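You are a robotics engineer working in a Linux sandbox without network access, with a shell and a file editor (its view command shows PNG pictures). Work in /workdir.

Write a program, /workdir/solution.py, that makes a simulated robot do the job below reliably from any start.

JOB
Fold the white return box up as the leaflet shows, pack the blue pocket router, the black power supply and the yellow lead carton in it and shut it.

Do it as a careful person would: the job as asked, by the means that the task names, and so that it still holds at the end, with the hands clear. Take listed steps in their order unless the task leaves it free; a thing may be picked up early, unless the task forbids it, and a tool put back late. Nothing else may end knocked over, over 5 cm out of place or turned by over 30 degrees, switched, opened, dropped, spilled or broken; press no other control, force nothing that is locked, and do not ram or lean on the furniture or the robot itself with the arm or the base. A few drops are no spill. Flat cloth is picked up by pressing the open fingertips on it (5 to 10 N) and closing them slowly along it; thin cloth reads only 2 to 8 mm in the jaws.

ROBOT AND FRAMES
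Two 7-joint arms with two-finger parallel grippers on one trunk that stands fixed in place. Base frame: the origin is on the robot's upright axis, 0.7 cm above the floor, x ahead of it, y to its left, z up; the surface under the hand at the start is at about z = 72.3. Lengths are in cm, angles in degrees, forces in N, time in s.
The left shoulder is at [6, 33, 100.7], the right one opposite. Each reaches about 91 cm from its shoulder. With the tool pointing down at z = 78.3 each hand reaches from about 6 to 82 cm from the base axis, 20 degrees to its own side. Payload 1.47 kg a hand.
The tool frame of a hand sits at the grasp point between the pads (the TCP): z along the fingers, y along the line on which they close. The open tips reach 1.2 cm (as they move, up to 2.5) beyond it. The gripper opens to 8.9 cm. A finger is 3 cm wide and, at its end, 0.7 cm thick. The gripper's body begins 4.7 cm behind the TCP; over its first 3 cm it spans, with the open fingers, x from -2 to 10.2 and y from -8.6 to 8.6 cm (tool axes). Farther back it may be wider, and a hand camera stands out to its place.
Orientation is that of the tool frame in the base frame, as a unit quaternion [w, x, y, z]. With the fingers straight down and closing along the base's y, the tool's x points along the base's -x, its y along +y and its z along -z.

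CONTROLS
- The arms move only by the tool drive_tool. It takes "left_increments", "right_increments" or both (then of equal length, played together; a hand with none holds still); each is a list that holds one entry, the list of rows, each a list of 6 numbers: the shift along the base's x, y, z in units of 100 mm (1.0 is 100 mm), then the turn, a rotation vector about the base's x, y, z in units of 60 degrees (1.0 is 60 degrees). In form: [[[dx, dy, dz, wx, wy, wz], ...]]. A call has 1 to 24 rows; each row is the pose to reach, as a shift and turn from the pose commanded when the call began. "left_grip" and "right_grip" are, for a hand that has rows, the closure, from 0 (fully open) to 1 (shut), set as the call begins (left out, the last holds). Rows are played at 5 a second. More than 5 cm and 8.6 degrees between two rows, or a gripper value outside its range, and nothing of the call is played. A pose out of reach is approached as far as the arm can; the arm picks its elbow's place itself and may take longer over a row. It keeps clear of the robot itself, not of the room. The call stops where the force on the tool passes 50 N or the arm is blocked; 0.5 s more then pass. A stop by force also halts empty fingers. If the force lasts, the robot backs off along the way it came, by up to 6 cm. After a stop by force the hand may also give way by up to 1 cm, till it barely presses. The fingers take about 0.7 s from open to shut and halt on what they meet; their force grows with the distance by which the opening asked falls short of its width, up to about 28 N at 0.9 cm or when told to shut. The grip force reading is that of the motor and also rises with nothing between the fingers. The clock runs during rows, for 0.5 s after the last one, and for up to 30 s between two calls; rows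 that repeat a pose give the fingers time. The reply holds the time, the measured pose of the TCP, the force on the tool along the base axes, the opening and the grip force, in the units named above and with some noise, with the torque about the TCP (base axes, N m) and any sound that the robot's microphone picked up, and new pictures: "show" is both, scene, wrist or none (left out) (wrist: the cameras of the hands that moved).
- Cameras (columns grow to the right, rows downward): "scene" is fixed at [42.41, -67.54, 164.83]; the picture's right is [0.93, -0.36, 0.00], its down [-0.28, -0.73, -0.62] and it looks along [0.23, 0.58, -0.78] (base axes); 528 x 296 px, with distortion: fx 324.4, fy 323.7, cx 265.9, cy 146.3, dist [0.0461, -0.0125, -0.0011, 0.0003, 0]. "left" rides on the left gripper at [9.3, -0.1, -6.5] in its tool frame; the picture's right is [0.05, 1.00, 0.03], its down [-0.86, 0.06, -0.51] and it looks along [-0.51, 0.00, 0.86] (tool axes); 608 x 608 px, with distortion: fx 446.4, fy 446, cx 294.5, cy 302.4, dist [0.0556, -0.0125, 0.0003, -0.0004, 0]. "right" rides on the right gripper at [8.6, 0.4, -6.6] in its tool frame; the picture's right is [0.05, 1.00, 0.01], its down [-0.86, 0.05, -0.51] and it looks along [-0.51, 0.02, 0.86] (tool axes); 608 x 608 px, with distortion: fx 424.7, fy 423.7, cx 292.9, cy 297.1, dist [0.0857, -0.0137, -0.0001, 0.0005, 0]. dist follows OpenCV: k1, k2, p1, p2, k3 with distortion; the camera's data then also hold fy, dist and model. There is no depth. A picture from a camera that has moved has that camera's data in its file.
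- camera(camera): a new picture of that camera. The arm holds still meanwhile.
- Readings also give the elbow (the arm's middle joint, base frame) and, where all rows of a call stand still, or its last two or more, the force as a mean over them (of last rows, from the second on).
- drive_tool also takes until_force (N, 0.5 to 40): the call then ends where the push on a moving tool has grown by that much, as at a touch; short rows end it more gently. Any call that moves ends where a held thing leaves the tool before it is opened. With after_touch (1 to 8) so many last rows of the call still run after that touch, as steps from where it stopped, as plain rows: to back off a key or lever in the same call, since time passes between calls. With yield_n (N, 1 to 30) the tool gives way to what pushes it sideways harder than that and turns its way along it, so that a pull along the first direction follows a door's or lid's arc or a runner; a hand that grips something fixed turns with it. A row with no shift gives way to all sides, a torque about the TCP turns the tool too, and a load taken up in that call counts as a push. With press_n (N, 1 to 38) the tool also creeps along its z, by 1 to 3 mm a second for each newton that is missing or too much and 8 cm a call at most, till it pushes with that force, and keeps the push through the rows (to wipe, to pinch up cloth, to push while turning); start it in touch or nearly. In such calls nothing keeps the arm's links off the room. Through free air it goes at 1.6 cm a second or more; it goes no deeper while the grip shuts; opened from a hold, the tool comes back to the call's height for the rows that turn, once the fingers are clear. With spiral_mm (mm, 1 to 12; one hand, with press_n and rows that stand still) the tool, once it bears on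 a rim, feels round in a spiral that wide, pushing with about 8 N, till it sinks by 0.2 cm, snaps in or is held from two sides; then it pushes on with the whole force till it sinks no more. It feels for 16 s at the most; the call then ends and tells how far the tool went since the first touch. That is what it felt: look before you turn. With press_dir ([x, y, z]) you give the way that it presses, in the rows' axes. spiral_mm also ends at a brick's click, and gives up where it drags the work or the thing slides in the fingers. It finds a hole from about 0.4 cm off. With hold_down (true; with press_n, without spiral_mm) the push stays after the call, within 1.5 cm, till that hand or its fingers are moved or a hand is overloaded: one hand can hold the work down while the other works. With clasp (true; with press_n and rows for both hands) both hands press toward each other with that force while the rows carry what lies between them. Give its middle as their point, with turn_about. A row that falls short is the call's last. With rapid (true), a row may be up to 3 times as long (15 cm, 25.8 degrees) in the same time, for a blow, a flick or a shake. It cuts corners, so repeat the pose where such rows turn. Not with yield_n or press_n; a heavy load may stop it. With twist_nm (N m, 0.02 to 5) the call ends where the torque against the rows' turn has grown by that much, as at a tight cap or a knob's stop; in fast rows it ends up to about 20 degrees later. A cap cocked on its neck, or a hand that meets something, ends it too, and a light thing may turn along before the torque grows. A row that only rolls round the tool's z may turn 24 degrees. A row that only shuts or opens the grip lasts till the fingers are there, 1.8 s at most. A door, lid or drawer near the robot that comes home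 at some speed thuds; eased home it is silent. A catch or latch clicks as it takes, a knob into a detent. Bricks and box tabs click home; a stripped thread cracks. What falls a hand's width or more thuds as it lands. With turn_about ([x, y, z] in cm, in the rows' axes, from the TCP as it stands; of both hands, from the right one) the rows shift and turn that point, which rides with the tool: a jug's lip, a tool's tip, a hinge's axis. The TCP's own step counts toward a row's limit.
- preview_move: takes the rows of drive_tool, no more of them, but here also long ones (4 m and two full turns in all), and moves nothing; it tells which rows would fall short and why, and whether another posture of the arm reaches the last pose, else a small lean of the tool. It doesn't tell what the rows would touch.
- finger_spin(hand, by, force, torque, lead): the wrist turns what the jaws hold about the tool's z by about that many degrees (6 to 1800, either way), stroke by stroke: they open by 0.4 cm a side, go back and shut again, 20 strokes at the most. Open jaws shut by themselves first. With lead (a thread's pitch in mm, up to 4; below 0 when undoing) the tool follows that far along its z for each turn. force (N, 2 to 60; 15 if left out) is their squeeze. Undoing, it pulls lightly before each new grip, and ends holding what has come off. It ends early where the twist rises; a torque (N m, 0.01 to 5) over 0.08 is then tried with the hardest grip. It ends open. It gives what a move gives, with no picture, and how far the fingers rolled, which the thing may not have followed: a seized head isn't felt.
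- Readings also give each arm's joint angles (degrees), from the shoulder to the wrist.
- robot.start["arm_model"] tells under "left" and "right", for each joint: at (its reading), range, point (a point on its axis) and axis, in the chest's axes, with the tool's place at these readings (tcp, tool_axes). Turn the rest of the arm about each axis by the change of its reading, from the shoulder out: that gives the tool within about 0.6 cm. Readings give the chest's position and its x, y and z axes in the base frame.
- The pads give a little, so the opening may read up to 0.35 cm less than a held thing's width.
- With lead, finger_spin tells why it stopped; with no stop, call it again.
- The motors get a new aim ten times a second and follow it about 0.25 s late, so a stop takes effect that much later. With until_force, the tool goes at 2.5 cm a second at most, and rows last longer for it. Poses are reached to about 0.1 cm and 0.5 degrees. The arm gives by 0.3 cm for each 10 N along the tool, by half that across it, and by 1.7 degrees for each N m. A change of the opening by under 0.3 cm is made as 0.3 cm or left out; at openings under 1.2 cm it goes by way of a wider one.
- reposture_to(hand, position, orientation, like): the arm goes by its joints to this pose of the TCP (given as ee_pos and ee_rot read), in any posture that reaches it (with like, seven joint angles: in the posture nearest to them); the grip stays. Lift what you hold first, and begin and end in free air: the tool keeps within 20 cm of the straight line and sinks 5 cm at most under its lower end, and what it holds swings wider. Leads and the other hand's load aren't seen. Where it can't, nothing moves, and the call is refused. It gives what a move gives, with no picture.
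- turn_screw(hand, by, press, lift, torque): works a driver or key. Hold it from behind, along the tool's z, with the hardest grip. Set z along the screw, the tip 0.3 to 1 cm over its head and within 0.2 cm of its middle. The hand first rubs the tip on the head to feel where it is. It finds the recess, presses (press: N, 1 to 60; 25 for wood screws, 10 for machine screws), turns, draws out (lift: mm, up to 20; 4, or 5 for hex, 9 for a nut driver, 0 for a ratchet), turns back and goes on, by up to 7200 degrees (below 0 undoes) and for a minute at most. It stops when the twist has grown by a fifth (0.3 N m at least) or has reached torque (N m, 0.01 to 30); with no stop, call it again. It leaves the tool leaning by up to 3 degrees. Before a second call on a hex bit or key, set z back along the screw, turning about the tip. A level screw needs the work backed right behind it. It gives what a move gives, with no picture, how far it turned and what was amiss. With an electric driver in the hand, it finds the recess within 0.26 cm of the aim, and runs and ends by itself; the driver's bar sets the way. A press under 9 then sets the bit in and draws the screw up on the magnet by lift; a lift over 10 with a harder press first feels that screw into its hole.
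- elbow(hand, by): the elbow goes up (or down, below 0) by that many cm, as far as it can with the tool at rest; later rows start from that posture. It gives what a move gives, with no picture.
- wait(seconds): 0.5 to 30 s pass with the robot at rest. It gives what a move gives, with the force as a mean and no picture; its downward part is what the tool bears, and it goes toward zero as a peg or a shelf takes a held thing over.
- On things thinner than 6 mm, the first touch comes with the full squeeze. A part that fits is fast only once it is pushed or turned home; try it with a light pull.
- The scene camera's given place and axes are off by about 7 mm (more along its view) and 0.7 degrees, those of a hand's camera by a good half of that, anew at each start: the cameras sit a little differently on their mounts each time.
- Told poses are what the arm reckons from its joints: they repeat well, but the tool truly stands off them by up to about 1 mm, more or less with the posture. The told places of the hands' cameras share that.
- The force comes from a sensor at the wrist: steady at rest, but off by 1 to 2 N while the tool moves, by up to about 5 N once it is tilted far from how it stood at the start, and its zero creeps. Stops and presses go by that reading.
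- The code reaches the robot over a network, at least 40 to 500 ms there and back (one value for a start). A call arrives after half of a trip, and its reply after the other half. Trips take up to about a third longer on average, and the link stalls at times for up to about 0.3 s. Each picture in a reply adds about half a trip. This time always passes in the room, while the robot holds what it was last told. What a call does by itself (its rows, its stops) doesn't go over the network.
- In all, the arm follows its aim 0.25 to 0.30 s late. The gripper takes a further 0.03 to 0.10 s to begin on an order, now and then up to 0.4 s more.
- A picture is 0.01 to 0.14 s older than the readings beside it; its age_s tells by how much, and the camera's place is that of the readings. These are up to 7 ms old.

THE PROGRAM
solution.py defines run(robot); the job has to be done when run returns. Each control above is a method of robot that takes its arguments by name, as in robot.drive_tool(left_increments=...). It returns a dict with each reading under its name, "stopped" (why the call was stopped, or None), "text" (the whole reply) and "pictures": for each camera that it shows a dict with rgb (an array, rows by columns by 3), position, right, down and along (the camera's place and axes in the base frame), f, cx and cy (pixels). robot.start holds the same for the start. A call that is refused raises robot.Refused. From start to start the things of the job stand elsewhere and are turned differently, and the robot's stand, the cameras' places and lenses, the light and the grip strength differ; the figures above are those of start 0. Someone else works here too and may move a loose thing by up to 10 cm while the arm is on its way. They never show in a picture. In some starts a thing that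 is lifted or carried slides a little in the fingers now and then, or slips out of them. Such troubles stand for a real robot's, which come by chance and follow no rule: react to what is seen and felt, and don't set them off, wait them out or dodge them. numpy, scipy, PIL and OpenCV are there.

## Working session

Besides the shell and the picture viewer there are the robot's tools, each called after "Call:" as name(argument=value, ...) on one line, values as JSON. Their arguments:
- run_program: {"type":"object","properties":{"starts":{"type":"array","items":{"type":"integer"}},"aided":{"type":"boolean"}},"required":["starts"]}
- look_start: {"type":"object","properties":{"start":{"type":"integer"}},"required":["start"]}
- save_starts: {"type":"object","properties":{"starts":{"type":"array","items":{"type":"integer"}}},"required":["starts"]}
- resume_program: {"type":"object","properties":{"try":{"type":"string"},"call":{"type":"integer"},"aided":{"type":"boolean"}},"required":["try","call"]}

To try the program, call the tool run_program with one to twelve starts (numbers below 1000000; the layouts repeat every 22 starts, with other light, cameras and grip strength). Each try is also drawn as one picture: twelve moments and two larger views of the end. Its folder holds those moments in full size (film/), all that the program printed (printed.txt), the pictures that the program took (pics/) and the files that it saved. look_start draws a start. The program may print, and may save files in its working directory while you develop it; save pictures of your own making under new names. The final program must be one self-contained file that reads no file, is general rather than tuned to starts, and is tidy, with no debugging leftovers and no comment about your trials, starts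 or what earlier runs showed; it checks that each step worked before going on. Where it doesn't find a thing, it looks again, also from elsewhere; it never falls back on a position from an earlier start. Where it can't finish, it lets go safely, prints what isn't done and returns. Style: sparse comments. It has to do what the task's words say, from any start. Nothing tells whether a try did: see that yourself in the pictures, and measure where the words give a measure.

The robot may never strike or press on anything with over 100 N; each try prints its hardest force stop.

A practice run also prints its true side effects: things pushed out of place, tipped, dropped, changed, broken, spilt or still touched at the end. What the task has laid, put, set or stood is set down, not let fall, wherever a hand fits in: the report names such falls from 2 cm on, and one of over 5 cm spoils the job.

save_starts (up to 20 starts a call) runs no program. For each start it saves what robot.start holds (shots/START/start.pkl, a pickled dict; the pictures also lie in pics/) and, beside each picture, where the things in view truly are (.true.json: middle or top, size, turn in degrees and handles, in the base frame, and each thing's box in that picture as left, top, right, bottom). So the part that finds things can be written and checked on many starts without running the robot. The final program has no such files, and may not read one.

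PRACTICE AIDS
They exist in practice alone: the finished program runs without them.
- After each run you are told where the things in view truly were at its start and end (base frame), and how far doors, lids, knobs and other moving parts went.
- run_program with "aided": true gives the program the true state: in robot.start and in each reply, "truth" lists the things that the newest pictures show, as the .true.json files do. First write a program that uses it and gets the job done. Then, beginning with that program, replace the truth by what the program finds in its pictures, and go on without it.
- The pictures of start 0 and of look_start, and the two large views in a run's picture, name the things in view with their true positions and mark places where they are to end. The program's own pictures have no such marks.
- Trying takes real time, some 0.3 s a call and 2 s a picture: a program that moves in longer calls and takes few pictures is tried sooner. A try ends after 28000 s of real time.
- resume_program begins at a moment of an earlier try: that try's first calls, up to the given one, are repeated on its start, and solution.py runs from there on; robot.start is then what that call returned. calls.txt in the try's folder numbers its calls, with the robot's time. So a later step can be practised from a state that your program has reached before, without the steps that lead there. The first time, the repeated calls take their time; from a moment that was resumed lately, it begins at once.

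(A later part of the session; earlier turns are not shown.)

Call:
resume_program(try="087_start1044", call=276, aided=true)

```text
start 1044: the program ran to its end; ended at 742 s after 80 calls; force stops 0; side effects: none; picture: runs/090_start1044/film.png
truly, at the start (base frame, cm): white return box middle [57.0, 3.6, 73.5], turned -38.0 degrees; blue pocket router middle [55.5, -31.1, 74.4], turned 172.0 degrees; white return box inside top [57.1, 3.8, 73.7], turned -38.0 degrees; black power supply middle [52.5, 43.5, 74.5], turned 79.0 degrees; yellow lead carton middle [47.3, -25.7, 74.5], turned 14.0 degrees; white return box left lid wing middle [60.9, 27.1, 73.5], turned to 0.0 degrees (shut 90.0, open 0.0); white return box left back ear middle [53.7, 19.6, 73.5], turned to 0.0 degrees (shut 90.0, open 0.0); white return box lid middle [69.7, 19.7, 73.5], turned to 0.0 degrees (shut 90.0, open 0.0); white return box back wall middle [63.5, 11.9, 73.5], turned to -0.0 degrees (shut 90.0, open 0.0); white return box lid flap middle [75.6, 27.2, 73.5], turned to 0.0 degrees (shut 90.0, open 0.0); white return box left side middle [47.2, 11.4, 73.5], turned to 0.0 degrees (shut 90.0, open 0.0); white return box right lid wing middle [78.9, 12.8, 73.5], turned to 0.0 degrees (shut 90.0, open 0.0); white return box inner wall middle [47.1, -8.8, 73.5], turned to 0.0 degrees (shut 90.0, open 0.0); white return box wall top middle [48.8, -6.7, 73.5], turned to -0.0 degrees (shut 90.0, open 0.0); white return box right back ear middle [73.3, 4.1, 73.5], turned to 0.0 degrees (shut 90.0, open 0.0); white return box front wall middle [50.4, -4.6, 73.5], turned to -0.0 degrees (shut 90.0, open 0.0)
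truly, at the end (base frame, cm): white return box middle [51.8, -3.4, 73.5], turned -6.0 degrees; blue pocket router middle [62.5, -36.9, 74.4], turned 173.0 degrees; white return box inside top [51.8, -3.2, 73.7], turned -6.0 degrees; black power supply middle [52.5, 43.5, 74.5], turned 79.0 degrees; yellow lead carton middle [47.5, -41.9, 74.5], turned 14.0 degrees; white return box lid flap middle [54.9, 26.0, 78.3], turned to 0.0 degrees (shut 90.0, open 0.0); white return box wall top middle [51.0, -11.2, 78.2], turned to 88.8 degrees (shut 90.0, open 0.0); white return box front wall middle [51.0, -11.5, 75.9], turned to 89.4 degrees (shut 90.0, open 0.0); white return box inner wall middle [51.0, -10.8, 75.9], turned to 90.3 degrees (shut 90.0, open 0.0); white return box lid middle [53.9, 16.7, 76.2], turned to -0.3 degrees (shut 90.0, open 0.0); white return box left front ear middle [43.8, -10.5, 75.9], turned to 89.6 degrees (shut 90.0, open 0.0); white return box left lid wing middle [42.5, 18.2, 76.3], turned to 0.2 degrees (shut 90.0, open 0.0); white return box right lid wing middle [65.4, 15.8, 76.3], turned to 0.3 degrees (shut 90.0, open 0.0); white return box right side middle [61.9, -4.5, 75.9], turned to 89.5 degrees (shut 90.0, open 0.0); white return box left side middle [41.7, -2.3, 75.9], turned to 89.5 degrees (shut 90.0, open 0.0); white return box back wall middle [52.9, 7.0, 74.0], turned to 12.7 degrees (shut 90.0, open 0.0)
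truly, parts that move: white return box left lid wing turns from 90 (shut) to 0 (open) degrees: 0 at the start, 0 to 0.2 on the way, 0.2 at the end; white return box left back ear turns from 90 (shut) to 0 (open) degrees: 0 at the start, 0 to 85.8 on the way, 82.5 at the end; white return box lid turns from 90 (shut) to 0 (open) degrees: 0 at the start, -0.9 to 0.5 on the way, -0.3 at the end; white return box back wall turns from 90 (shut) to 0 (open) degrees: -0 at the start, -0 to 55 on the way, 12.7 at the end; white return box lid flap turns from 90 (shut) to 0 (open) degrees: 0 at the start, 0 to 0 on the way, 0 at the end; white return box left side turns from 90 (shut) to 0 (open) degrees: 0 at the start, 0 to 91.2 on the way, 89.5 at the end; white return box right lid wing turns from 90 (shut) to 0 (open) degrees: 0 at the start, 0 to 0.3 on the way, 0.3 at the end; white return box inner wall turns from 90 (shut) to 0 (open) degrees: 0 at the start, 0 to 108.7 on the way, 90.3 at the end
```

```bash
cd /workdir && cut -c1-190 runs/090_start1044/log.txt
```

```text
PRINT 230 Trouble: the box does not look as it should
PRINT 235 Trouble: the box does not look as it should
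PRINT 240 Trouble: the box does not look as it should
PRINT 245 Trouble: the box does not look as it should
250 carry_out t630 q0.36 (51.3,-7.5,85.1) err[-0.34 -4.12  0.05]-0.25 front 63/40 top 45/54 inner 63/60 back 0/19 side+ 84/86 fear+ 90/82 bear+ 80/78 side- 87/87 fear- 90/83 bear- 84/82
253 secure_front t644 q0.54 (51.5,-4.9,84.8) err[-0.36 -1.54  0.05]-0.35 front 56/40 top 50/54 inner 68/60
260 hold t655 q0.66 (51.8,-3.7,84.8) err[-0.1  -0.25  0.05]-0.08 front 44/40 inner 72/60
  ! 280 press_wall:1071 F[-0.19 -7.56  4.93][-1.4 -3.2 24.8] B[-0.3   3.76  0.81][-0.1  0.7 28.4] {'heard': 'click, click'}
288 fold_front t722 q0.35 (51.8,-3.5,84.6) err[-0.17 -0.03  0.05]0.00 front 90/89 top 90/89 inner 90/90 back 0/10 side+ 90/90 fear+ 90/90 side- 90/90 fear- 90/90
STEP secure_front True
PRINT 295 Trouble: the box does not look as it should
PRINT 301 Trouble: the box does not look as it should
ABORT
```

```bash
cd /workdir && ls && wc -l core.py vision.py job.py pack.py && cat B
```

```text
B
C
J
L
M
S
am.py
core.py
dev.py
ed.py
exp.py
exp_lb.py
exp_z.py
fitk.py
job.py
job_049.py
job_058.py
job_069.py
lay.py
lib0.py
lib1.py
mkn.py
mont.py
mont_081.png
mont_082.png
mont_082s.png
off.py
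old_notices.pkl
pack.py
pack_049.py
pack_058.py
pack_069.py
pics
probe.py
runs
seq.png
seq.py
shots
solution.py
solution_073.py
solution_080.py
solution_087.py
start0
te.py
te2.py
tl.py
tl1.py
tl2.py
tn.py
tq.py
truth.py
ts.py
tv.py
v
vis0.py
vision.py
vision_049.py
vision_058.py
  212 core.py
  440 vision.py
  617 job.py
  312 pack.py
 1581 total
#!/usr/bin/env python3
"./B = final; ./B dev = with tracing; ./B RUN:N,RUN:N 'code' = resume after the look at call N"
import sys,glob,pickle
a=sys.argv[1:]
s='\n\n'.join(open(f'/workdir/{n}.py').read().strip('\n')+'\n' for n in ('core','vision','job','pack'))
if a: s+='\n\n'+open('/workdir/dev.py').read()
if len(a)>1:
    blobs=[]
    for rn in a[0].split(','):
        r,n=rn.split(':'); l={l['n']:l for l in pickle.load(open(f'/workdir/runs/{r}/looks.pkl','rb'))}[int(n)]
        blobs.append(([float(x) for h in ('left','right') for x in l['poses'][h][0][0]],l['state']))
    s+=f"\nBLOB={blobs!r}\ndef resumed(job):\n"+''.join('    '+l+'\n' for l in a[1].split('\n'))
compile(s,'s','exec'); open('/workdir/solution.py','w').write(s)
exp_lb.py + blob 088_start1044:221 resumes 087_start1044 call 263 (just before loosen_back)
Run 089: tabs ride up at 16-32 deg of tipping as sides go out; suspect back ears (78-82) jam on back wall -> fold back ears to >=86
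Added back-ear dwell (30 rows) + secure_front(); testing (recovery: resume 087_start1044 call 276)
```

```bash
cd /workdir && cat job.py
```

```text
Way = namedtuple('Way', 'point turn contact force', defaults=(END, None))
CAMERA_EDGE, BACK_EDGE = END + 1.5 * X, END - 1.5 * X
CARD = .3
TABLE_HEIGHT = 73
PLACE = {'x': 2, 'y': 2, 'yaw': 5}
TRAY = dict.fromkeys(['front', 'top', 'inner', ('side', 1), ('side', -1), ('front ear', 1), ('front ear', -1)], 90)
PRISED = [{'top': a, 'inner': share * a} for a in np.arange(.5, 24, 1.5) for share in (.1, .6)]
SPRUNG_BACK = [{'front': a, 'top': b, 'inner': c} for a in range(0, 73, 8)
               for b, c in ((8, 4), (20, 8), (34, 10), (45, 15), (50, 26), (50, 42), (45, 63))]
ROCKED_OR_NOT = [{'base': a * rocked, 'back': a * (1 - rocked), 'lid': 2 - 2 * rocked} for rocked in (0, 1) for a in range(14, 50, 2)]


def tries(most, done, complaint):
    """Counts attempts until something is done."""
    attempt = 0
    while not done():
        if attempt == most:
            raise Failed(complaint)
        yield attempt
        attempt += 1


def arc(hinge, out, angle, radius, turn, contact, inward=0, onward=0):
    """A finger on the underside of a panel that stands at this angle, pushing toward its hinge and round it."""
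    c, s = cs(angle)
    along, normal = c * out + s * Z, c * Z - s * out
    return Way(hinge + radius * along - CARD / 2 * normal, turn, contact, onward * normal - inward * along)


def on_inner_wall(front, angle, radius, turn, contact, inward=0, onward=0):
    (c, s), (c2, s2) = cs(front), cs(front + min(90, .75 * angle))
    hinge = PANELS['front'][1] + 4.7 * vec(0, -c, s) + .7 * vec(0, -c2, s2)
    return arc(hinge, -Y, front + angle, radius, turn, contact, inward, onward)


def corner_angle(a, b, opposite):
    return np.degrees(np.arccos((a * a + b * b - opposite * opposite) / (2 * a * b)))


def angles(name, low, high, step=5):
    return [{name: angle} for angle in range(low, high + 1, step)]


def on_lid(back, angle, radius, turn, onward=0):
    (c, s), (c2, s2) = cs(back), cs(back + angle)
    normal = vec(0, -s2, c2)
    hinge = PANELS['back'][1] + 4.7 * vec(0, c, s) - (abs(normal @ turn) @ (1.5, .47, 0)) * normal
    return arc(hinge, Y, back + angle, radius, turn, END, 0, onward)


class Bench:
    """Looks and moves in the box's frame. The fore hand works at the front wall, the rear hand at the lid."""

    def __init__(self, robot):
        self.hands = Hands(robot)
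        self.mounts = {h: np.zeros(6) for h in SIDE}
        self.box = Box(z=TABLE_HEIGHT)
        self.edge = self.fore = self.rear = self.held = None
        self.white, self.locked, self.guesses = {}, {}, []

    def view(self, h, picture=None):
        return View(h, picture or self.hands.picture(h), self.mounts[h], self.hands.pose(h), self.hands.opening(h))

    def pose(self, h, way):
        axes = self.box.frame()[1]
        flip = np.diag([1, SIDE[self.rear], 1])
        turn = axes @ way.turn @ flip
        pose = self.box.to_base(way.point) - turn @ flip @ way.contact, turn
        if way.force is not None:
            return self.hands.pressing(h, pose, axes @ way.force)
        return self.hands.arm[h].within_reach(pose) if way.point[2] > 6.5 else pose

    def at(self, h, contact=END):
        position, turn = self.hands.pose(h)
        return self.box.from_base(position + turn @ (contact * (1, SIDE[self.rear], 1)))

    def felt(self, h):
        return self.hands.force(h) @ self.box.frame()[1]

    def go(self, h, *ways, **options):
        """Moves one hand; the other, if it holds the box, braces against the push."""
        goals = {h: [self.pose(h, way) for way in ways]}
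        if self.held and self.held[0] != h:
            other, hold = self.held
            pushes = [0 if way.force is None else np.clip(.6 * way.force, -8.5, 8.5) * (1, 1, 0) for way in ways]
            goals[other] = [self.pose(other, hold._replace(force=hold.force - push)) for push in pushes]
        return self.hands.move(goals, **options)

    def go_both(self, fore, rear, **options):
        return self.hands.move({h: [self.pose(h, way) for way in ways] for h, ways in ((self.fore, fore), (self.rear, rear))},
                               **options)

    def rise(self, h, height, step=2.5):
        position, turn = self.hands.aim[h]
        short = self.box['z'] + height - (position + turn @ END)[2]
        if short > 0:
            self.hands.move({h: [self.hands.arm[h].within_reach((position + share * short * Z, turn)) for share in (.5, 1)]}, step=step)

    def outward(self, h, lean=0):
        azimuth = 90 if h == self.rear else -90
        return down(azimuth, azimuth, lean)

    def hold(self, h, u, v, force=32, lean=25, start=9):
        """Pins the box to the table with a fingertip, and sees that it still lies where it did."""
        way = Way(vec(u, v, CARD), self.outward(h, lean), CAMERA_EDGE)
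        self.go(h, way._replace(point=(u, v, start)), step=3, rest=1)
        if start > 2 and self.go(h, way._replace(point=(u, v, 1.2)), step=.5, until_force=5):
            raise Failed('the holding hand met something on its way down')
        self.go(h, way._replace(point=(u, v, 1.2)), rest=1)
        self.hands.tare(h)
        self.held = h, way._replace(force=-force * Z)
        self.go(h, way, self.held[1], step=.4, rest=2)
        self.look()
        if self.felt(h)[2] < force / 3 or norm(self.held[1].point - way.point) > 1.5:
            raise Failed('the holding hand missed the box')

    def release(self, height=9):
        if self.held:
            (h, way), self.held = self.held, None
            self.go(h, way._replace(force=None), step=.5)
            self.rise(h, height, 1.5)

    def measure(self, box, views):
        guesses = self.guesses or [{}]
        starts = [box] + [likeliest(box, views, guesses)] * bool(self.guesses)
        box = likeliest(box, views, [likeliest(fit_box(start, views, PLACE, (2., 1.2, .6))[0], views, guesses) for start in starts])
        creases = {name: 12 for name in PANELS if box[name] and name not in self.locked}
        return fit_box(box, views, {**PLACE, **creases}, (.8, .5, .35, .25))

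    def look(self):
        """Measures the box anew, starting from the likeliest of the guesses at its crease angles."""
        over_ears = self.box['side', -1] > 45 and not self.locked
        spots = {self.fore: (0, -12, 17 + self.box['base'] / 5),
                 self.rear: (0, 13 if over_ears else 27, 17 if self.box['back'] + self.box['base'] < 10 else 22)}
        free = [h for h in SIDE if not (self.held and self.held[0] == h)]
        for h in free:
            self.rise(h, spots[h][2] - 6)
        self.hands.move({h: [self.pose(h, Way(spots[h], self.outward(h)))] for h in free}, grip=1, rest=2)
        for h in free:
            self.hands.settle(h)
        views = [self.view(h) for h in SIDE]
        old = self.box
        box, share = self.measure(old, views)
        if share < .6:
            moved, its_share = self.measure(search_near(old, [view for view in views if view.name in free]), views)
            if its_share > share + .15:
                box, share = moved, its_share
        if share < .35:
            raise Failed('the box does not look as it should')
        self.box, self.guesses = box, []
        if self.held:
            h, way = self.held
            self.held = h, way._replace(point=box.from_base(old.to_base(way.point)), turn=box.frame()[1].T @ old.frame()[1] @ way.turn)
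        return views


class Folder(Bench):
    def survey(self):
        """Finds the blank and the table's edge, and trues the cameras up on the blank."""
        hands = self.hands
        views = [self.view(h, hands.last.get('pictures', {}).get(h)) for h in SIDE]
        for h in SIDE:
            hands.elbow_up(h)
        hands.move({h: [hands.aim[h]] for h in SIDE}, grip=1, rest=3)
        views += [self.view(h) for h in SIDE]
        loose = {'x': 3, 'y': 3, 'z': 1, 'yaw': 5}
        box = fit_box(search_blank(views, TABLE_HEIGHT), views, loose, calibrate=True)[0]
        middle = np.minimum(box.to_base(8 * Y), (56, 99, 99))
        for ahead, aside, height, camera in ((0, 18, 20, 90), (6, 14, 22, 10)):
            hands.move({h: [(middle + vec(ahead, aside * s, height), down(camera * s))] for h, s in SIDE.items()}, rest=2)
            views += [self.view(h) for h in SIDE]
        self.box, share = fit_box(box, views, loose, calibrate=True)
        if share < .5:
            raise Failed('the flat box was not found')
        self.rear, self.fore = ('left', 'right') if cs(self.box['yaw'])[1] > 0 else ('right', 'left')
        self.edge = find_table_edge(views, self.box)
        hands.move({h: [(middle + vec(0, 20 * s, 20), down(90 * s))] for h, s in SIDE.items()})
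        self.feel_height()
        self.box = fit_box(self.box, views, PLACE, (.6, .4, .25), calibrate=True)[0]
        self.edge = find_table_edge(views, self.box)
        self.white = {h: np.median(np.concatenate([card_colour(view, self.box) for view in views if view.name == h]), 0)
                      for h in SIDE}
        box = self.box
        self.look()
        if self.box.apart(box) > 1:
            raise Failed('the box was moved while it was measured')
        return views

    def depth(self, point):
        return (point - self.edge[0]) @ self.edge[1]

    def spare(self, h, point):
        return self.hands.arm[h].spare_reach((point + END, down(0)))

    def feel_height(self):
        h = self.fore
        point = max((self.box.to_base((u, v, CARD)) for u in (-6, 0) for v in (-6, 0, 6)),
                    key=lambda p: min(self.spare(h, p), self.depth(p)))
        turn = down(90 * SIDE[h])
        self.hands.move({h: [(point + END + z * Z, turn) for z in (8, 1.8)]}, rest=2)
        if not self.hands.move({h: [(point + END - 1.8 * Z, turn)]}, step=.15, until_force=3):
            raise Failed('the flat box was not felt')
        touch = self.hands.pose(h)[0]
        self.hands.move({h: [(touch + .6 * Z, turn)]}, rest=2)
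        self.hands.tare(h)
        self.hands.move({h: [(touch, turn), self.hands.pressing(h, (touch, turn), -7 * Z)]}, step=.3, rest=2)
        self.box['z'] = self.hands.pose(h)[0][2] - TIP - CARD + .02
        self.rise(h, 8)

    def working_place(self):
        """Square to the table's edge and within reach, the near flaps either over the edge or well clear of it."""
        def placed(depth, aside):
            x, y, z = corner + depth * inward + (-aside * side - depth * inward[1]) * np.cross(Z, inward)
            return Box(x=x, y=y, z=z, yaw=heading(inward) + 90 * side)

        def spare(box):
            return min(1.2, self.spare(self.fore, box.to_base((16, 0, 0))), self.spare(self.rear, box.to_base((14.5, 12, 0))))

        (corner, inward), side = self.edge, SIDE[self.rear]
        now = self.depth(self.box.to_base(0 * Z))
        depths = [min(now + .5, 20)] if now > 16 and corner[0] < 33 else np.arange(11, 4.9, -.5)
        return max((placed(depth, aside) for depth in depths for aside in range(9, 3, -1)), key=spare)

    def drag_path(self, goal, steps=8):
        middle, end = self.box.to_base(7 * Y), goal.to_base(7 * Y)
        path = []
        for t in np.linspace(0, 1, steps + 1):
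            yaw = self.box['yaw'] + t * wrap(goal['yaw'] - self.box['yaw'])
            x, y, _ = middle + t * (end - middle) - 7 * rot(Z, yaw) @ X
            path.append(self.box.changed({'x': x, 'y': y, 'yaw': yaw}))
        return path

    def drag(self, goal):
        """Slides the flat blank under two fingertips."""
        path = self.drag_path(goal)
        tracks = {}
        for h, vs in ((self.fore, range(-15, 1, 3)), (self.rear, range(29, 16, -3))):
            def merit(spot):
                points = [box.to_base(spot) for box in path]
                return min(4, *[min(self.spare(h, p), self.depth(p) - 1) for p in points]) + .03 * abs(spot[1] - 7) - .01 * abs(spot[0])
            spot = max(((u, v, CARD) for u in (-6, -3, 0, 3, 6) for v in vs), key=merit)
            turn = down(90 * SIDE[h], 90 * SIDE[h], 5)
            tracks[h] = [(box.to_base(spot) - turn @ CAMERA_EDGE, turn) for box in path]
        self.hands.move({h: [(track[0][0] + z * Z, track[0][1]) for z in (8, 1)] for h, track in tracks.items()})
        self.hands.move({h: [self.hands.pressing(h, track[0], -8 * Z)] for h, track in tracks.items()}, step=.4, rest=1)
        self.hands.move({h: [self.hands.pressing(h, b, 2.8 * (b[0] - a[0]) / (norm(b[0] - a[0]) + .01) - 8 * Z)
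                             for a, b in zip(track, track[1:])] for h, track in tracks.items()}, step=.8, rest=2)
        self.hands.move({h: [(self.hands.pose(h)[0] + 2 * Z, track[-1][1])] for h, track in tracks.items()}, step=1)
        self.box = goal

    def catch_edge(self, h, edge, out, turn, contact):
        """Sets a fingertip on the table beside a cut edge and slides it against that edge. Tells where it is."""
        def way(point, force=None):
            return Way(point, turn, contact, force)

        self.go(h, way(edge + .8 * out + 8 * Z), way(edge + .8 * out + Z), rest=2)
        self.hands.tare(h)
        for z in (-.2, -.4, -.6):
            self.go(h, way(edge + .8 * out + z * Z), step=.4, rest=2)
            if self.felt(h)[2] > 3 or self.at(h, contact)[2] < -.25:
                break
        on_table = self.felt(h)[2] > 3
        edge = edge + .1 * out + self.at(h, contact)[2] * Z
        for _ in range(4):
            glide, push = self.pose(h, way(edge, (-2 * Z - out) * on_table)), self.pose(h, way(edge, -2 * Z * on_table - 6 * out))
            push[0][2] = min(glide[0][2], push[0][2])
            self.hands.move({h: [glide, push]}, step=.3, rest=2)
            edge = edge + out * ((self.at(h, contact) - edge) @ out)
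            if self.felt(h) @ out > .55 * self.felt(h)[2] + 2:
                break
        self.go(h, way(edge, -6 * out - 7 * Z * on_table), step=.3, rest=2)
        return edge + out * ((self.at(h, contact) - edge) @ out)

    def prise(self, h, hinge, out, length, turn, contact, top=45, inward=19, onward=6):
        """Lifts a flat panel by friction on its cut edge, until it stays a little off the table."""
        edge = hinge * (1, 1, 0) + length * out
        hinge = hinge + self.catch_edge(h, edge, out, turn, contact) - edge
        self.go(h, *[arc(hinge, out, a, length, turn, contact, min(inward, 9 + .7 * a), onward * min(1, a / 17))
                     for a in (0, 2, 4, 6, 9, 12, 15, *range(20, top + 1, 5))], rest=2)
        self.go(h, arc(hinge, out, top - 15, length, turn, contact, 8), arc(hinge + 1.5 * out, out, top - 18, length, turn, contact), step=.5)

    def fold(self, h, name, hinge, length, turn, contact, top, push, dwell):
        """Folds a side, wing or flap far enough over for it to spring back to where it belongs."""
        out, flat = PANELS[name][2], self.box[name] < 15
        if flat and self.depth(self.box.to_base(hinge + length * out)) < -1.2:
            start, ramp, height, shoulder = -2, 22, .5, 0
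        else:
            start, ramp, height, shoulder = np.clip(self.box[name] - 2, 85 / length, 80), 0, 1.3, .5 * bool(contact[1])
< truncated lines 289-353 >
...into the way of the inner wall."""
        for s in (1, -1):
            square = arc(PANELS['side', s][1] - 2 * Y, s * X, 91, 4.15, down(-90), END + .47 * s * Y, 0, 3)
            beside, above = (square._replace(point=square.point + (1.8 * s, 0, z), force=None) for z in (0, 4))
            self.go(self.fore, above, beside, step=2)
            self.go(self.fore, square, step=.3, rest=5)
            self.go(self.fore, beside, above, step=.6)

    def raise_rolled_front(self):
        h, leaning, contact = self.fore, down(-90, -90, 30), BACK_EDGE - Z
        ways = [arc(PANELS['front'][1], -Y, a, 4.85, leaning, contact, 0, 2) for a in range(42, 91, 6)]
        self.go(h, *[Way(ways[0].point + (0, -1.5, z), leaning, contact) for z in (7, 0)], step=2)
        self.go(h, *ways, Way((0, -8.3, 4.9), leaning, BACK_EDGE, 2 * Y), Way((0, -7.8, 5.7), leaning, BACK_EDGE, 2 * Y),
                Way((0, -7.9, 5.55), leaning, END, vec(0, 3, -5)), Way((0, -7.8, 5.3), down(-90, -90, 10), END, vec(0, 2, -14)), step=.5)

    def raise_front(self):
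        """Pushes on the inner wall close to its crease, so that the wall's top folds before the inner wall does."""
        h, turn = self.fore, down(-90)
        front, bend = self.box['front'], self.box['top'] + self.box['inner']
        if bend > 78:
            return self.raise_rolled_front()
        gap = min(on_inner_wall(front, bend, 4.55, turn, END).point[2] - .05, 1)
        lift = [on_inner_wall(front + a, bend + b, 4.55, down(-90, -90, lean), BACK_EDGE - max(gap, height) * Z, inward, min(2, a / 4))
                for a, b, lean, height, inward in ((0, 0, 0, 0, 5), (1, 2, 4, 0, 5), (3, 4, 12, 0, 4), (7, 9, 26, .5, 3), (14, 15, 33, .9, 2),
                                                   (22, 15, 33, 1.6, 1), (30, 14, 33, 2.4, 1), (40, 12, 33, 3.2, 1)) if front + a < 45]
        swing = [on_inner_wall(a, bend + 6, 1.15, down(-90, -90, .8 * (86 - a)), BACK_EDGE, 0, 2) for a in range(50, 87, 6)]
        first = (lift + swing)[0]
        self.go(h, *[Way(first.point + (0, -1, z), first.turn, first.contact) for z in (7, 1, 0)], step=2, rest=2)
        if lift:
            self.go(h, *lift, step=.4, rest=2)
        self.go(h, *swing, step=.6, rest=2)
        self.go(h, *[on_inner_wall(np.interp(a, (50, 90), (89, 84)), a, 1.15, turn, BACK_EDGE, 0, min(11, .35 * (a - bend)))
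                     for a in np.linspace(bend + 10, 90, 18)], step=.3, rest=2)

    def press_top(self):
        """A wall that leans in wedges between the sides and keeps the ears up, so the finger draws it back as it presses."""
        h, turn = self.fore, down(-90)
        for _ in tries(4, lambda: self.at(h)[2] < 5.15 and self.felt(h)[2] > 18, 'the top of the front wall does not go down'):
            _, v, z = self.at(h)
            self.go(h, Way((0, v, z), turn, END, vec(0, -5, -12)), Way((0, v, 5), turn, END, vec(0, -3, -24)), step=.3, rest=3)

    def roll_inner_wall(self):
        h, turn = self.fore, down(-90, 90, 1)
        bend = 85 + .85 * self.box['inner']
        self.go(h, on_inner_wall(90, bend, 0, turn, CAMERA_EDGE),
                *[on_inner_wall(90, max(a, bend), radius, turn, CAMERA_EDGE, 0, 4) for a, radius in
                  ((0, 2), (105, 2.6), (120, 3.4), (135, 3.6), (145, 3.8), (153, 4.2))], step=.5)

    def tuck_inner_wall(self):
        """Its tabs scrape over the floor of the box, so the finger lifts as it pushes, until it gets no farther."""
        h, turn = self.fore, down(-90, 90, 1)
        for push in (18, 20, 22):
            self.go(h, Way((0, -5.4, .9), turn, CAMERA_EDGE), Way((0, -5.4, .36), turn, CAMERA_EDGE, -4 * Y), step=.2, rest=2)
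            for z in (.36, .42, .5, .58, .66, .75, .85, .95, 1.05, 1.15):
                v = self.at(h, CAMERA_EDGE)[1]
                way = Way((0, v - .1, z), turn, CAMERA_EDGE)
                self.go(h, way._replace(force=push * vec(0, -1, .35) if v > -6.9 else -17 * Y), step=.2, rest=2)
                if v < -7.15 or -6.9 > self.at(h, CAMERA_EDGE)[1] > v - .06:
                    self.go(h, way._replace(force=vec(0, -14, -6)), way, step=.15)
                    return

    def press_wall(self, u=0):
        """Presses the front wall's tabs down. Tells whether the wall stood firm."""
        h, turn = self.fore, down(-90)
        self.go(h, Way((u, -7.8, 8), turn), Way((u, -7.8, 5.8), turn), step=2, rest=1)
        self.hands.tare(h)
        self.go(h, Way((u, -7.8, 5.05), turn, END, vec(0, 6 * bool(self.held), -26)), step=.3, rest=3)
        firm = self.felt(h)[2] > 14
        self.go(h, Way((u, -7.8, 6), turn), step=.6)
        return firm

    def click_tabs(self):
        for u in (0, 5.6, -5.6):
            if self.locked or not self.press_wall(u):
                return
            self.box, self.guesses = self.box.changed(TRAY), []
            if self.hands.heard.count('click') > 1:
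                self.locked = TRAY

    def fold_front(self):
        """Raises the front wall, rolls its top and inner wall over the ears and clicks the tabs home."""
        h, turn = self.fore, down(-90)
        for attempt in tries(7, lambda: self.locked, 'the front wall does not click home'):
            self.hold(self.rear, 0, 6.5, 29, 25)
            if 2 * self.box['front'] + self.box['top'] + self.box['inner'] < 5.5:
                self.guesses, self.hands.heard = PRISED, ''
                self.prise(h, PANELS['top'][1], -Y, 5.22, turn, BACK_EDGE, min(40 + 5 * attempt, 55), 13, 4)
            else:
                self.guesses = [TRAY] + SPRUNG_BACK
                if self.box['front'] < 80:
                    self.square_sides()
                    self.raise_front()
                    self.press_top()
                    self.roll_inner_wall()
                else:
                    self.go(h, Way((0, -3.5, 9), turn), Way((0, -3.5, 1.2), turn), step=2)
                self.tuck_inner_wall()
                self.go(h, *[Way(p, turn) for p in ((0, -3, 2), (0, -1, 6), (0, -1, 9))], step=1.5)
                self.click_tabs()
            self.release()
            self.look()

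    def secure_front(self):
        """Presses the tabs home again after the tray was tipped, and folds the wall anew if it has sprung open."""
        if self.locked and not self.press_wall():
            self.locked, self.hands.heard, self.guesses = {}, '', self.guesses + SPRUNG_BACK
        self.look()
        self.fold_front()

    def lid_slope(self):
        return self.box['back'] + .76 * self.box['lid']

    def loosen_back(self, top):
        """Tips the tray up while the back wall is pinned, so that this crease gives before the lid's does."""
        def way(a, gap=0, push=0):
            return arc(PANELS['back'][1], -Y, a + 8, 16.6 + gap, down(-90, -90, 20), BACK_EDGE, push)

        self.hold(self.rear, 0, 10.8, 30, 28)
        self.guesses = angles('back', 0, 30, 2)
        self.go(self.fore, way(20, 4), way(0, 1), step=2)
        self.go(self.fore, way(0, 0, 9), step=.4, rest=1)
        self.go(self.fore, *[way(a, 0, 9) for a in range(4, top + 1, 4)], rest=4)
        self.go(self.fore, *[way(a, 0, 7) for a in range(top, 19, -4)], way(20, .5), way(20, 3))
        self.release()
        self.secure_front()

    def lift_lid(self, radius):
        """Gets the rear hand under the sloping lid's far edge and pushes it upright."""
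        h, hinge, start = self.rear, PANELS['back'][1], self.lid_slope()
        turn, contact = down(90, 90, 33), BACK_EDGE - np.interp(start, (7, 12), (1, 2)) * Z
        self.go(h, Way((0, 36, 24), turn))
        if start < 55:
            self.go(h, *[arc(hinge, Y, start, radius + gap, turn, contact) for gap in (6, 2)])
            self.go(h, arc(hinge, Y, start, radius + .1, turn, contact, 2), step=.5)
            self.go(h, *[arc(hinge, Y, a, radius, turn, BACK_EDGE - min(a / 6, 2) * Z, 2, 1) for a in np.arange(start, 58, 5)], rest=2)
        else:
            self.go(h, on_lid(40, 8, 15, turn))
        self.go(h, *[on_lid(a, 8, 13, turn, 1) for a in range(54, 91, 6)], rest=2)

    def raise_back(self):
        self.fold_front()
        for attempt in tries(3, lambda: self.lid_slope() > 7, 'the lid does not come off the table'):
            self.loosen_back(56 + 4 * attempt)
        for attempt in range(3):
            self.hold(self.fore, 0, -3, 15, 15)
            self.guesses = [{'back': a, 'lid': b} for b, step in ((-.5, 1), (10, 3), (20, 3), (30, 3)) for a in range(6, 50, step)]
            self.lift_lid(20 + 3.8 * cs(self.box['flap'])[0])
            self.hands.wait(1 + 9 * attempt)
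            self.go(self.rear, *[on_lid(a, 0, radius, down(90, 90, 33)) for a, radius in
                                 ((95, 14), (87, 14), (79, 14), (71, 14), (65, 22), (50, 23), (35, 24), (30, 27))])
            self.release()
            self.box.update({'back': 33, 'lid': 4})
            self.look()
            if self.lid_slope() > 18:
                return
        raise Failed('the back wall does not stay up')

    @contextmanager
    def lid_pinned(self, u, v):
        """Rocks the box back onto its lid, so that the wings and the flap can be folded on the table."""
        turn = self.outward(self.fore, 20)
        self.go_both([Way((u, 8, 17), turn, CAMERA_EDGE), Way((u, v, 14), turn, CAMERA_EDGE)], [Way((0, 34, 22), down(90))] * 2)
        self.go(self.fore, Way((u, v, 1.2), turn, CAMERA_EDGE), step=1)
        self.box.update({'base': self.box['base'] + self.box['back'] - 2, 'back': 0, 'lid': 0})
        try:
            self.hold(self.fore, u, v, lean=20, start=1.2)
            yield
            self.go(self.rear, Way((0, 35, 24), down(90)))
            self.release(2)
            self.go(self.fore, Way((u, v - 1, 8), turn, CAMERA_EDGE), Way((u, 12, 18), turn, CAMERA_EDGE), step=1.5)
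        finally:
            self.guesses = ROCKED_OR_NOT
        self.look()

    def rock_forward(self):
        h, turn = self.fore, down(-90)
        for _ in tries(3, lambda: self.box['base'] < 5, 'the box does not stand on its bottom'):
            self.guesses = ROCKED_OR_NOT
            self.go(h, *[arc(PANELS['back'][1], -Y, a + 17.5, 16.7, turn, END) for a in np.linspace(self.box['base'] + 10, 1.5, 20)], rest=4)
            self.box.update({'base': 0, 'back': self.box['base'] + 2})
            self.look()
        self.secure_front()

    def fold_wings(self):
        for s in (1, -1):
            name = 'wing', s
            if self.box[name] > 88:
                continue
            with self.lid_pinned(-3 * s, 18):
                for attempt in tries(5, lambda: self.box[name] > 88, 'a wing does not stay up'):
                    self.guesses = angles(name, 0, 120)
                    self.fold(self.rear, name, PANELS[name][1] + 22 * Y, 3.9, down(90), END - .47 * s * Y, 171, 4, .5 + 5 * attempt)
                    self.box[name] = 92
                    self.look()

    def fold_flap(self):
        """The flap is folded less than square: its spring against the front wall keeps the lid shut."""
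        top = 122
        with self.lid_pinned(0, 17):
            for _ in tries(5, lambda: self.box['flap'] > 57, 'the flap does not stay up'):
                top += 1.3 * (66 - self.box['flap']) * (self.box['flap'] > 35)
                self.guesses = angles('flap', 0, 100)
                self.fold(self.rear, 'flap', PANELS['flap'][1], 3.8, down(90, 90, 1), BACK_EDGE, min(top, 170), 4, .5)
                self.look()

    def lead_flap_in(self):
        """The fore hand holds the front wall down and rocks upright on it, which bends the flap in behind the wall."""
        def guard(lean):
            c, s = cs(.35 * lean)
            return Way(vec(0, -8.3, 5), down(-90, -90, lean), END - .2 * X, 20 * vec(0, s, -c))

        def resting_on_guard(lean, height):
            """The lid's and the flap's angle when the flap's edge lies this high on the guarding finger."""
            way = guard(lean)
            _, v, z = way.point + way.turn @ (BACK_EDGE - height * Z - way.contact) - (0, 8.05, 4.95)
            span = np.hypot(v, z)
            return heading((z, -v)) - corner_angle(15.3, span, 3.8), 180 - corner_angle(15.3, 3.8, span)

        h, turn = self.rear, down(90, 90, 33)
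        loose = guard(40)._replace(force=None)
        self.go(self.fore, loose._replace(point=(0, -9, 10)), loose._replace(point=(0, -8.4, 5.6)), step=2, rest=2)
        self.hands.tare(self.fore)
        self.go(self.fore, loose, guard(40), step=.4, rest=2)
        if self.felt(self.fore)[2] < 7:
            raise Failed('the holding hand missed the front wall')
        self.lift_lid(20.05)
        self.go(h, *[on_lid(90, a, 13 - .04 * a, turn, 1) for a in range(16, 53, 6)], rest=2)
        self.hands.tare(h)
        height = min(np.arange(1.5, 3.3, .1), key=lambda z: abs(resting_on_guard(40, z)[1] - self.box['flap']))
        steps = [(resting_on_guard(lean, height)[0], lean) for lean in (40, 32, 24, 15, 6)]
        for a, lean in ((60, 40), *steps, (72, 6), (77, 6), (81, 6)):
            self.go_both([guard(lean)], [on_lid(90, a, 10.5, turn, 2)], step=1, rest=2)
            if norm(self.felt(h)) > 18:
                self.go(h, *[on_lid(90, a, 10.5, turn) for a in (60, 45, 30, 15)], Way((0, 24, 22), turn))
                raise Failed('the lid jams')
        self.go(self.fore, *[Way(p, guard(6).turn) for p in ((0, -8.5, 5.4), (0, -11, 5.6), (0, -17, 10))], step=1)

    def shut_lid(self):
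        h, turn = self.rear, down(90, 90, 33)
        for _ in tries(3, lambda: self.box['back'] + self.box['lid'] > 177, 'the lid does not stay shut'):
            self.guesses = ([{'back': a, 'lid': b} for a in range(25, 90, 5) for b in range(0, a, 5)]
                            + [{'back': 89, 'lid': b} for b in range(70, 97, 2)])
            if self.box['back'] + self.box['lid'] < 167:
                self.lead_flap_in()
            else:
                self.go_both([Way((0, -20, 17), down(-90))] * 2, [Way((0, 0, 16), turn), on_lid(90, 75, 10.5, turn)])
            for a, push in ((86, 2), (90, 3), (92, 6)):
                self.go(h, on_lid(90, a, 10.5, turn, push), step=.4, rest=2)
            self.hands.wait(20)
            self.go(h, Way((0, -2, 10), turn), Way((0, 6, 16), turn), step=1)
            self.hands.wait(5)
            self.box.update({'back': 88, 'lid': 94, ('back ear', 1): 90, ('back ear', -1): 90})
            self.look()

    def overhang(self):
        return -self.depth(self.box.to_base(PANELS['base'][3])).min()

    def slide_onto_table(self):
        for _ in tries(3, lambda: self.overhang() < 0, "the box hangs over the table's edge"):
            shift = self.overhang() + 2
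            self.go(self.fore, Way((-13.5, 0, 9), down(-90)))
            self.go(self.fore, *[Way((u, 0, z), down(-90)) for u, z in ((-13.5, 2), (shift - 11.65, 2), (shift - 13.5, 2))], step=.5)
            self.box['x'], self.box['y'], _ = self.box.to_base(shift * X)
            self.look()
        self.shut_lid()
```

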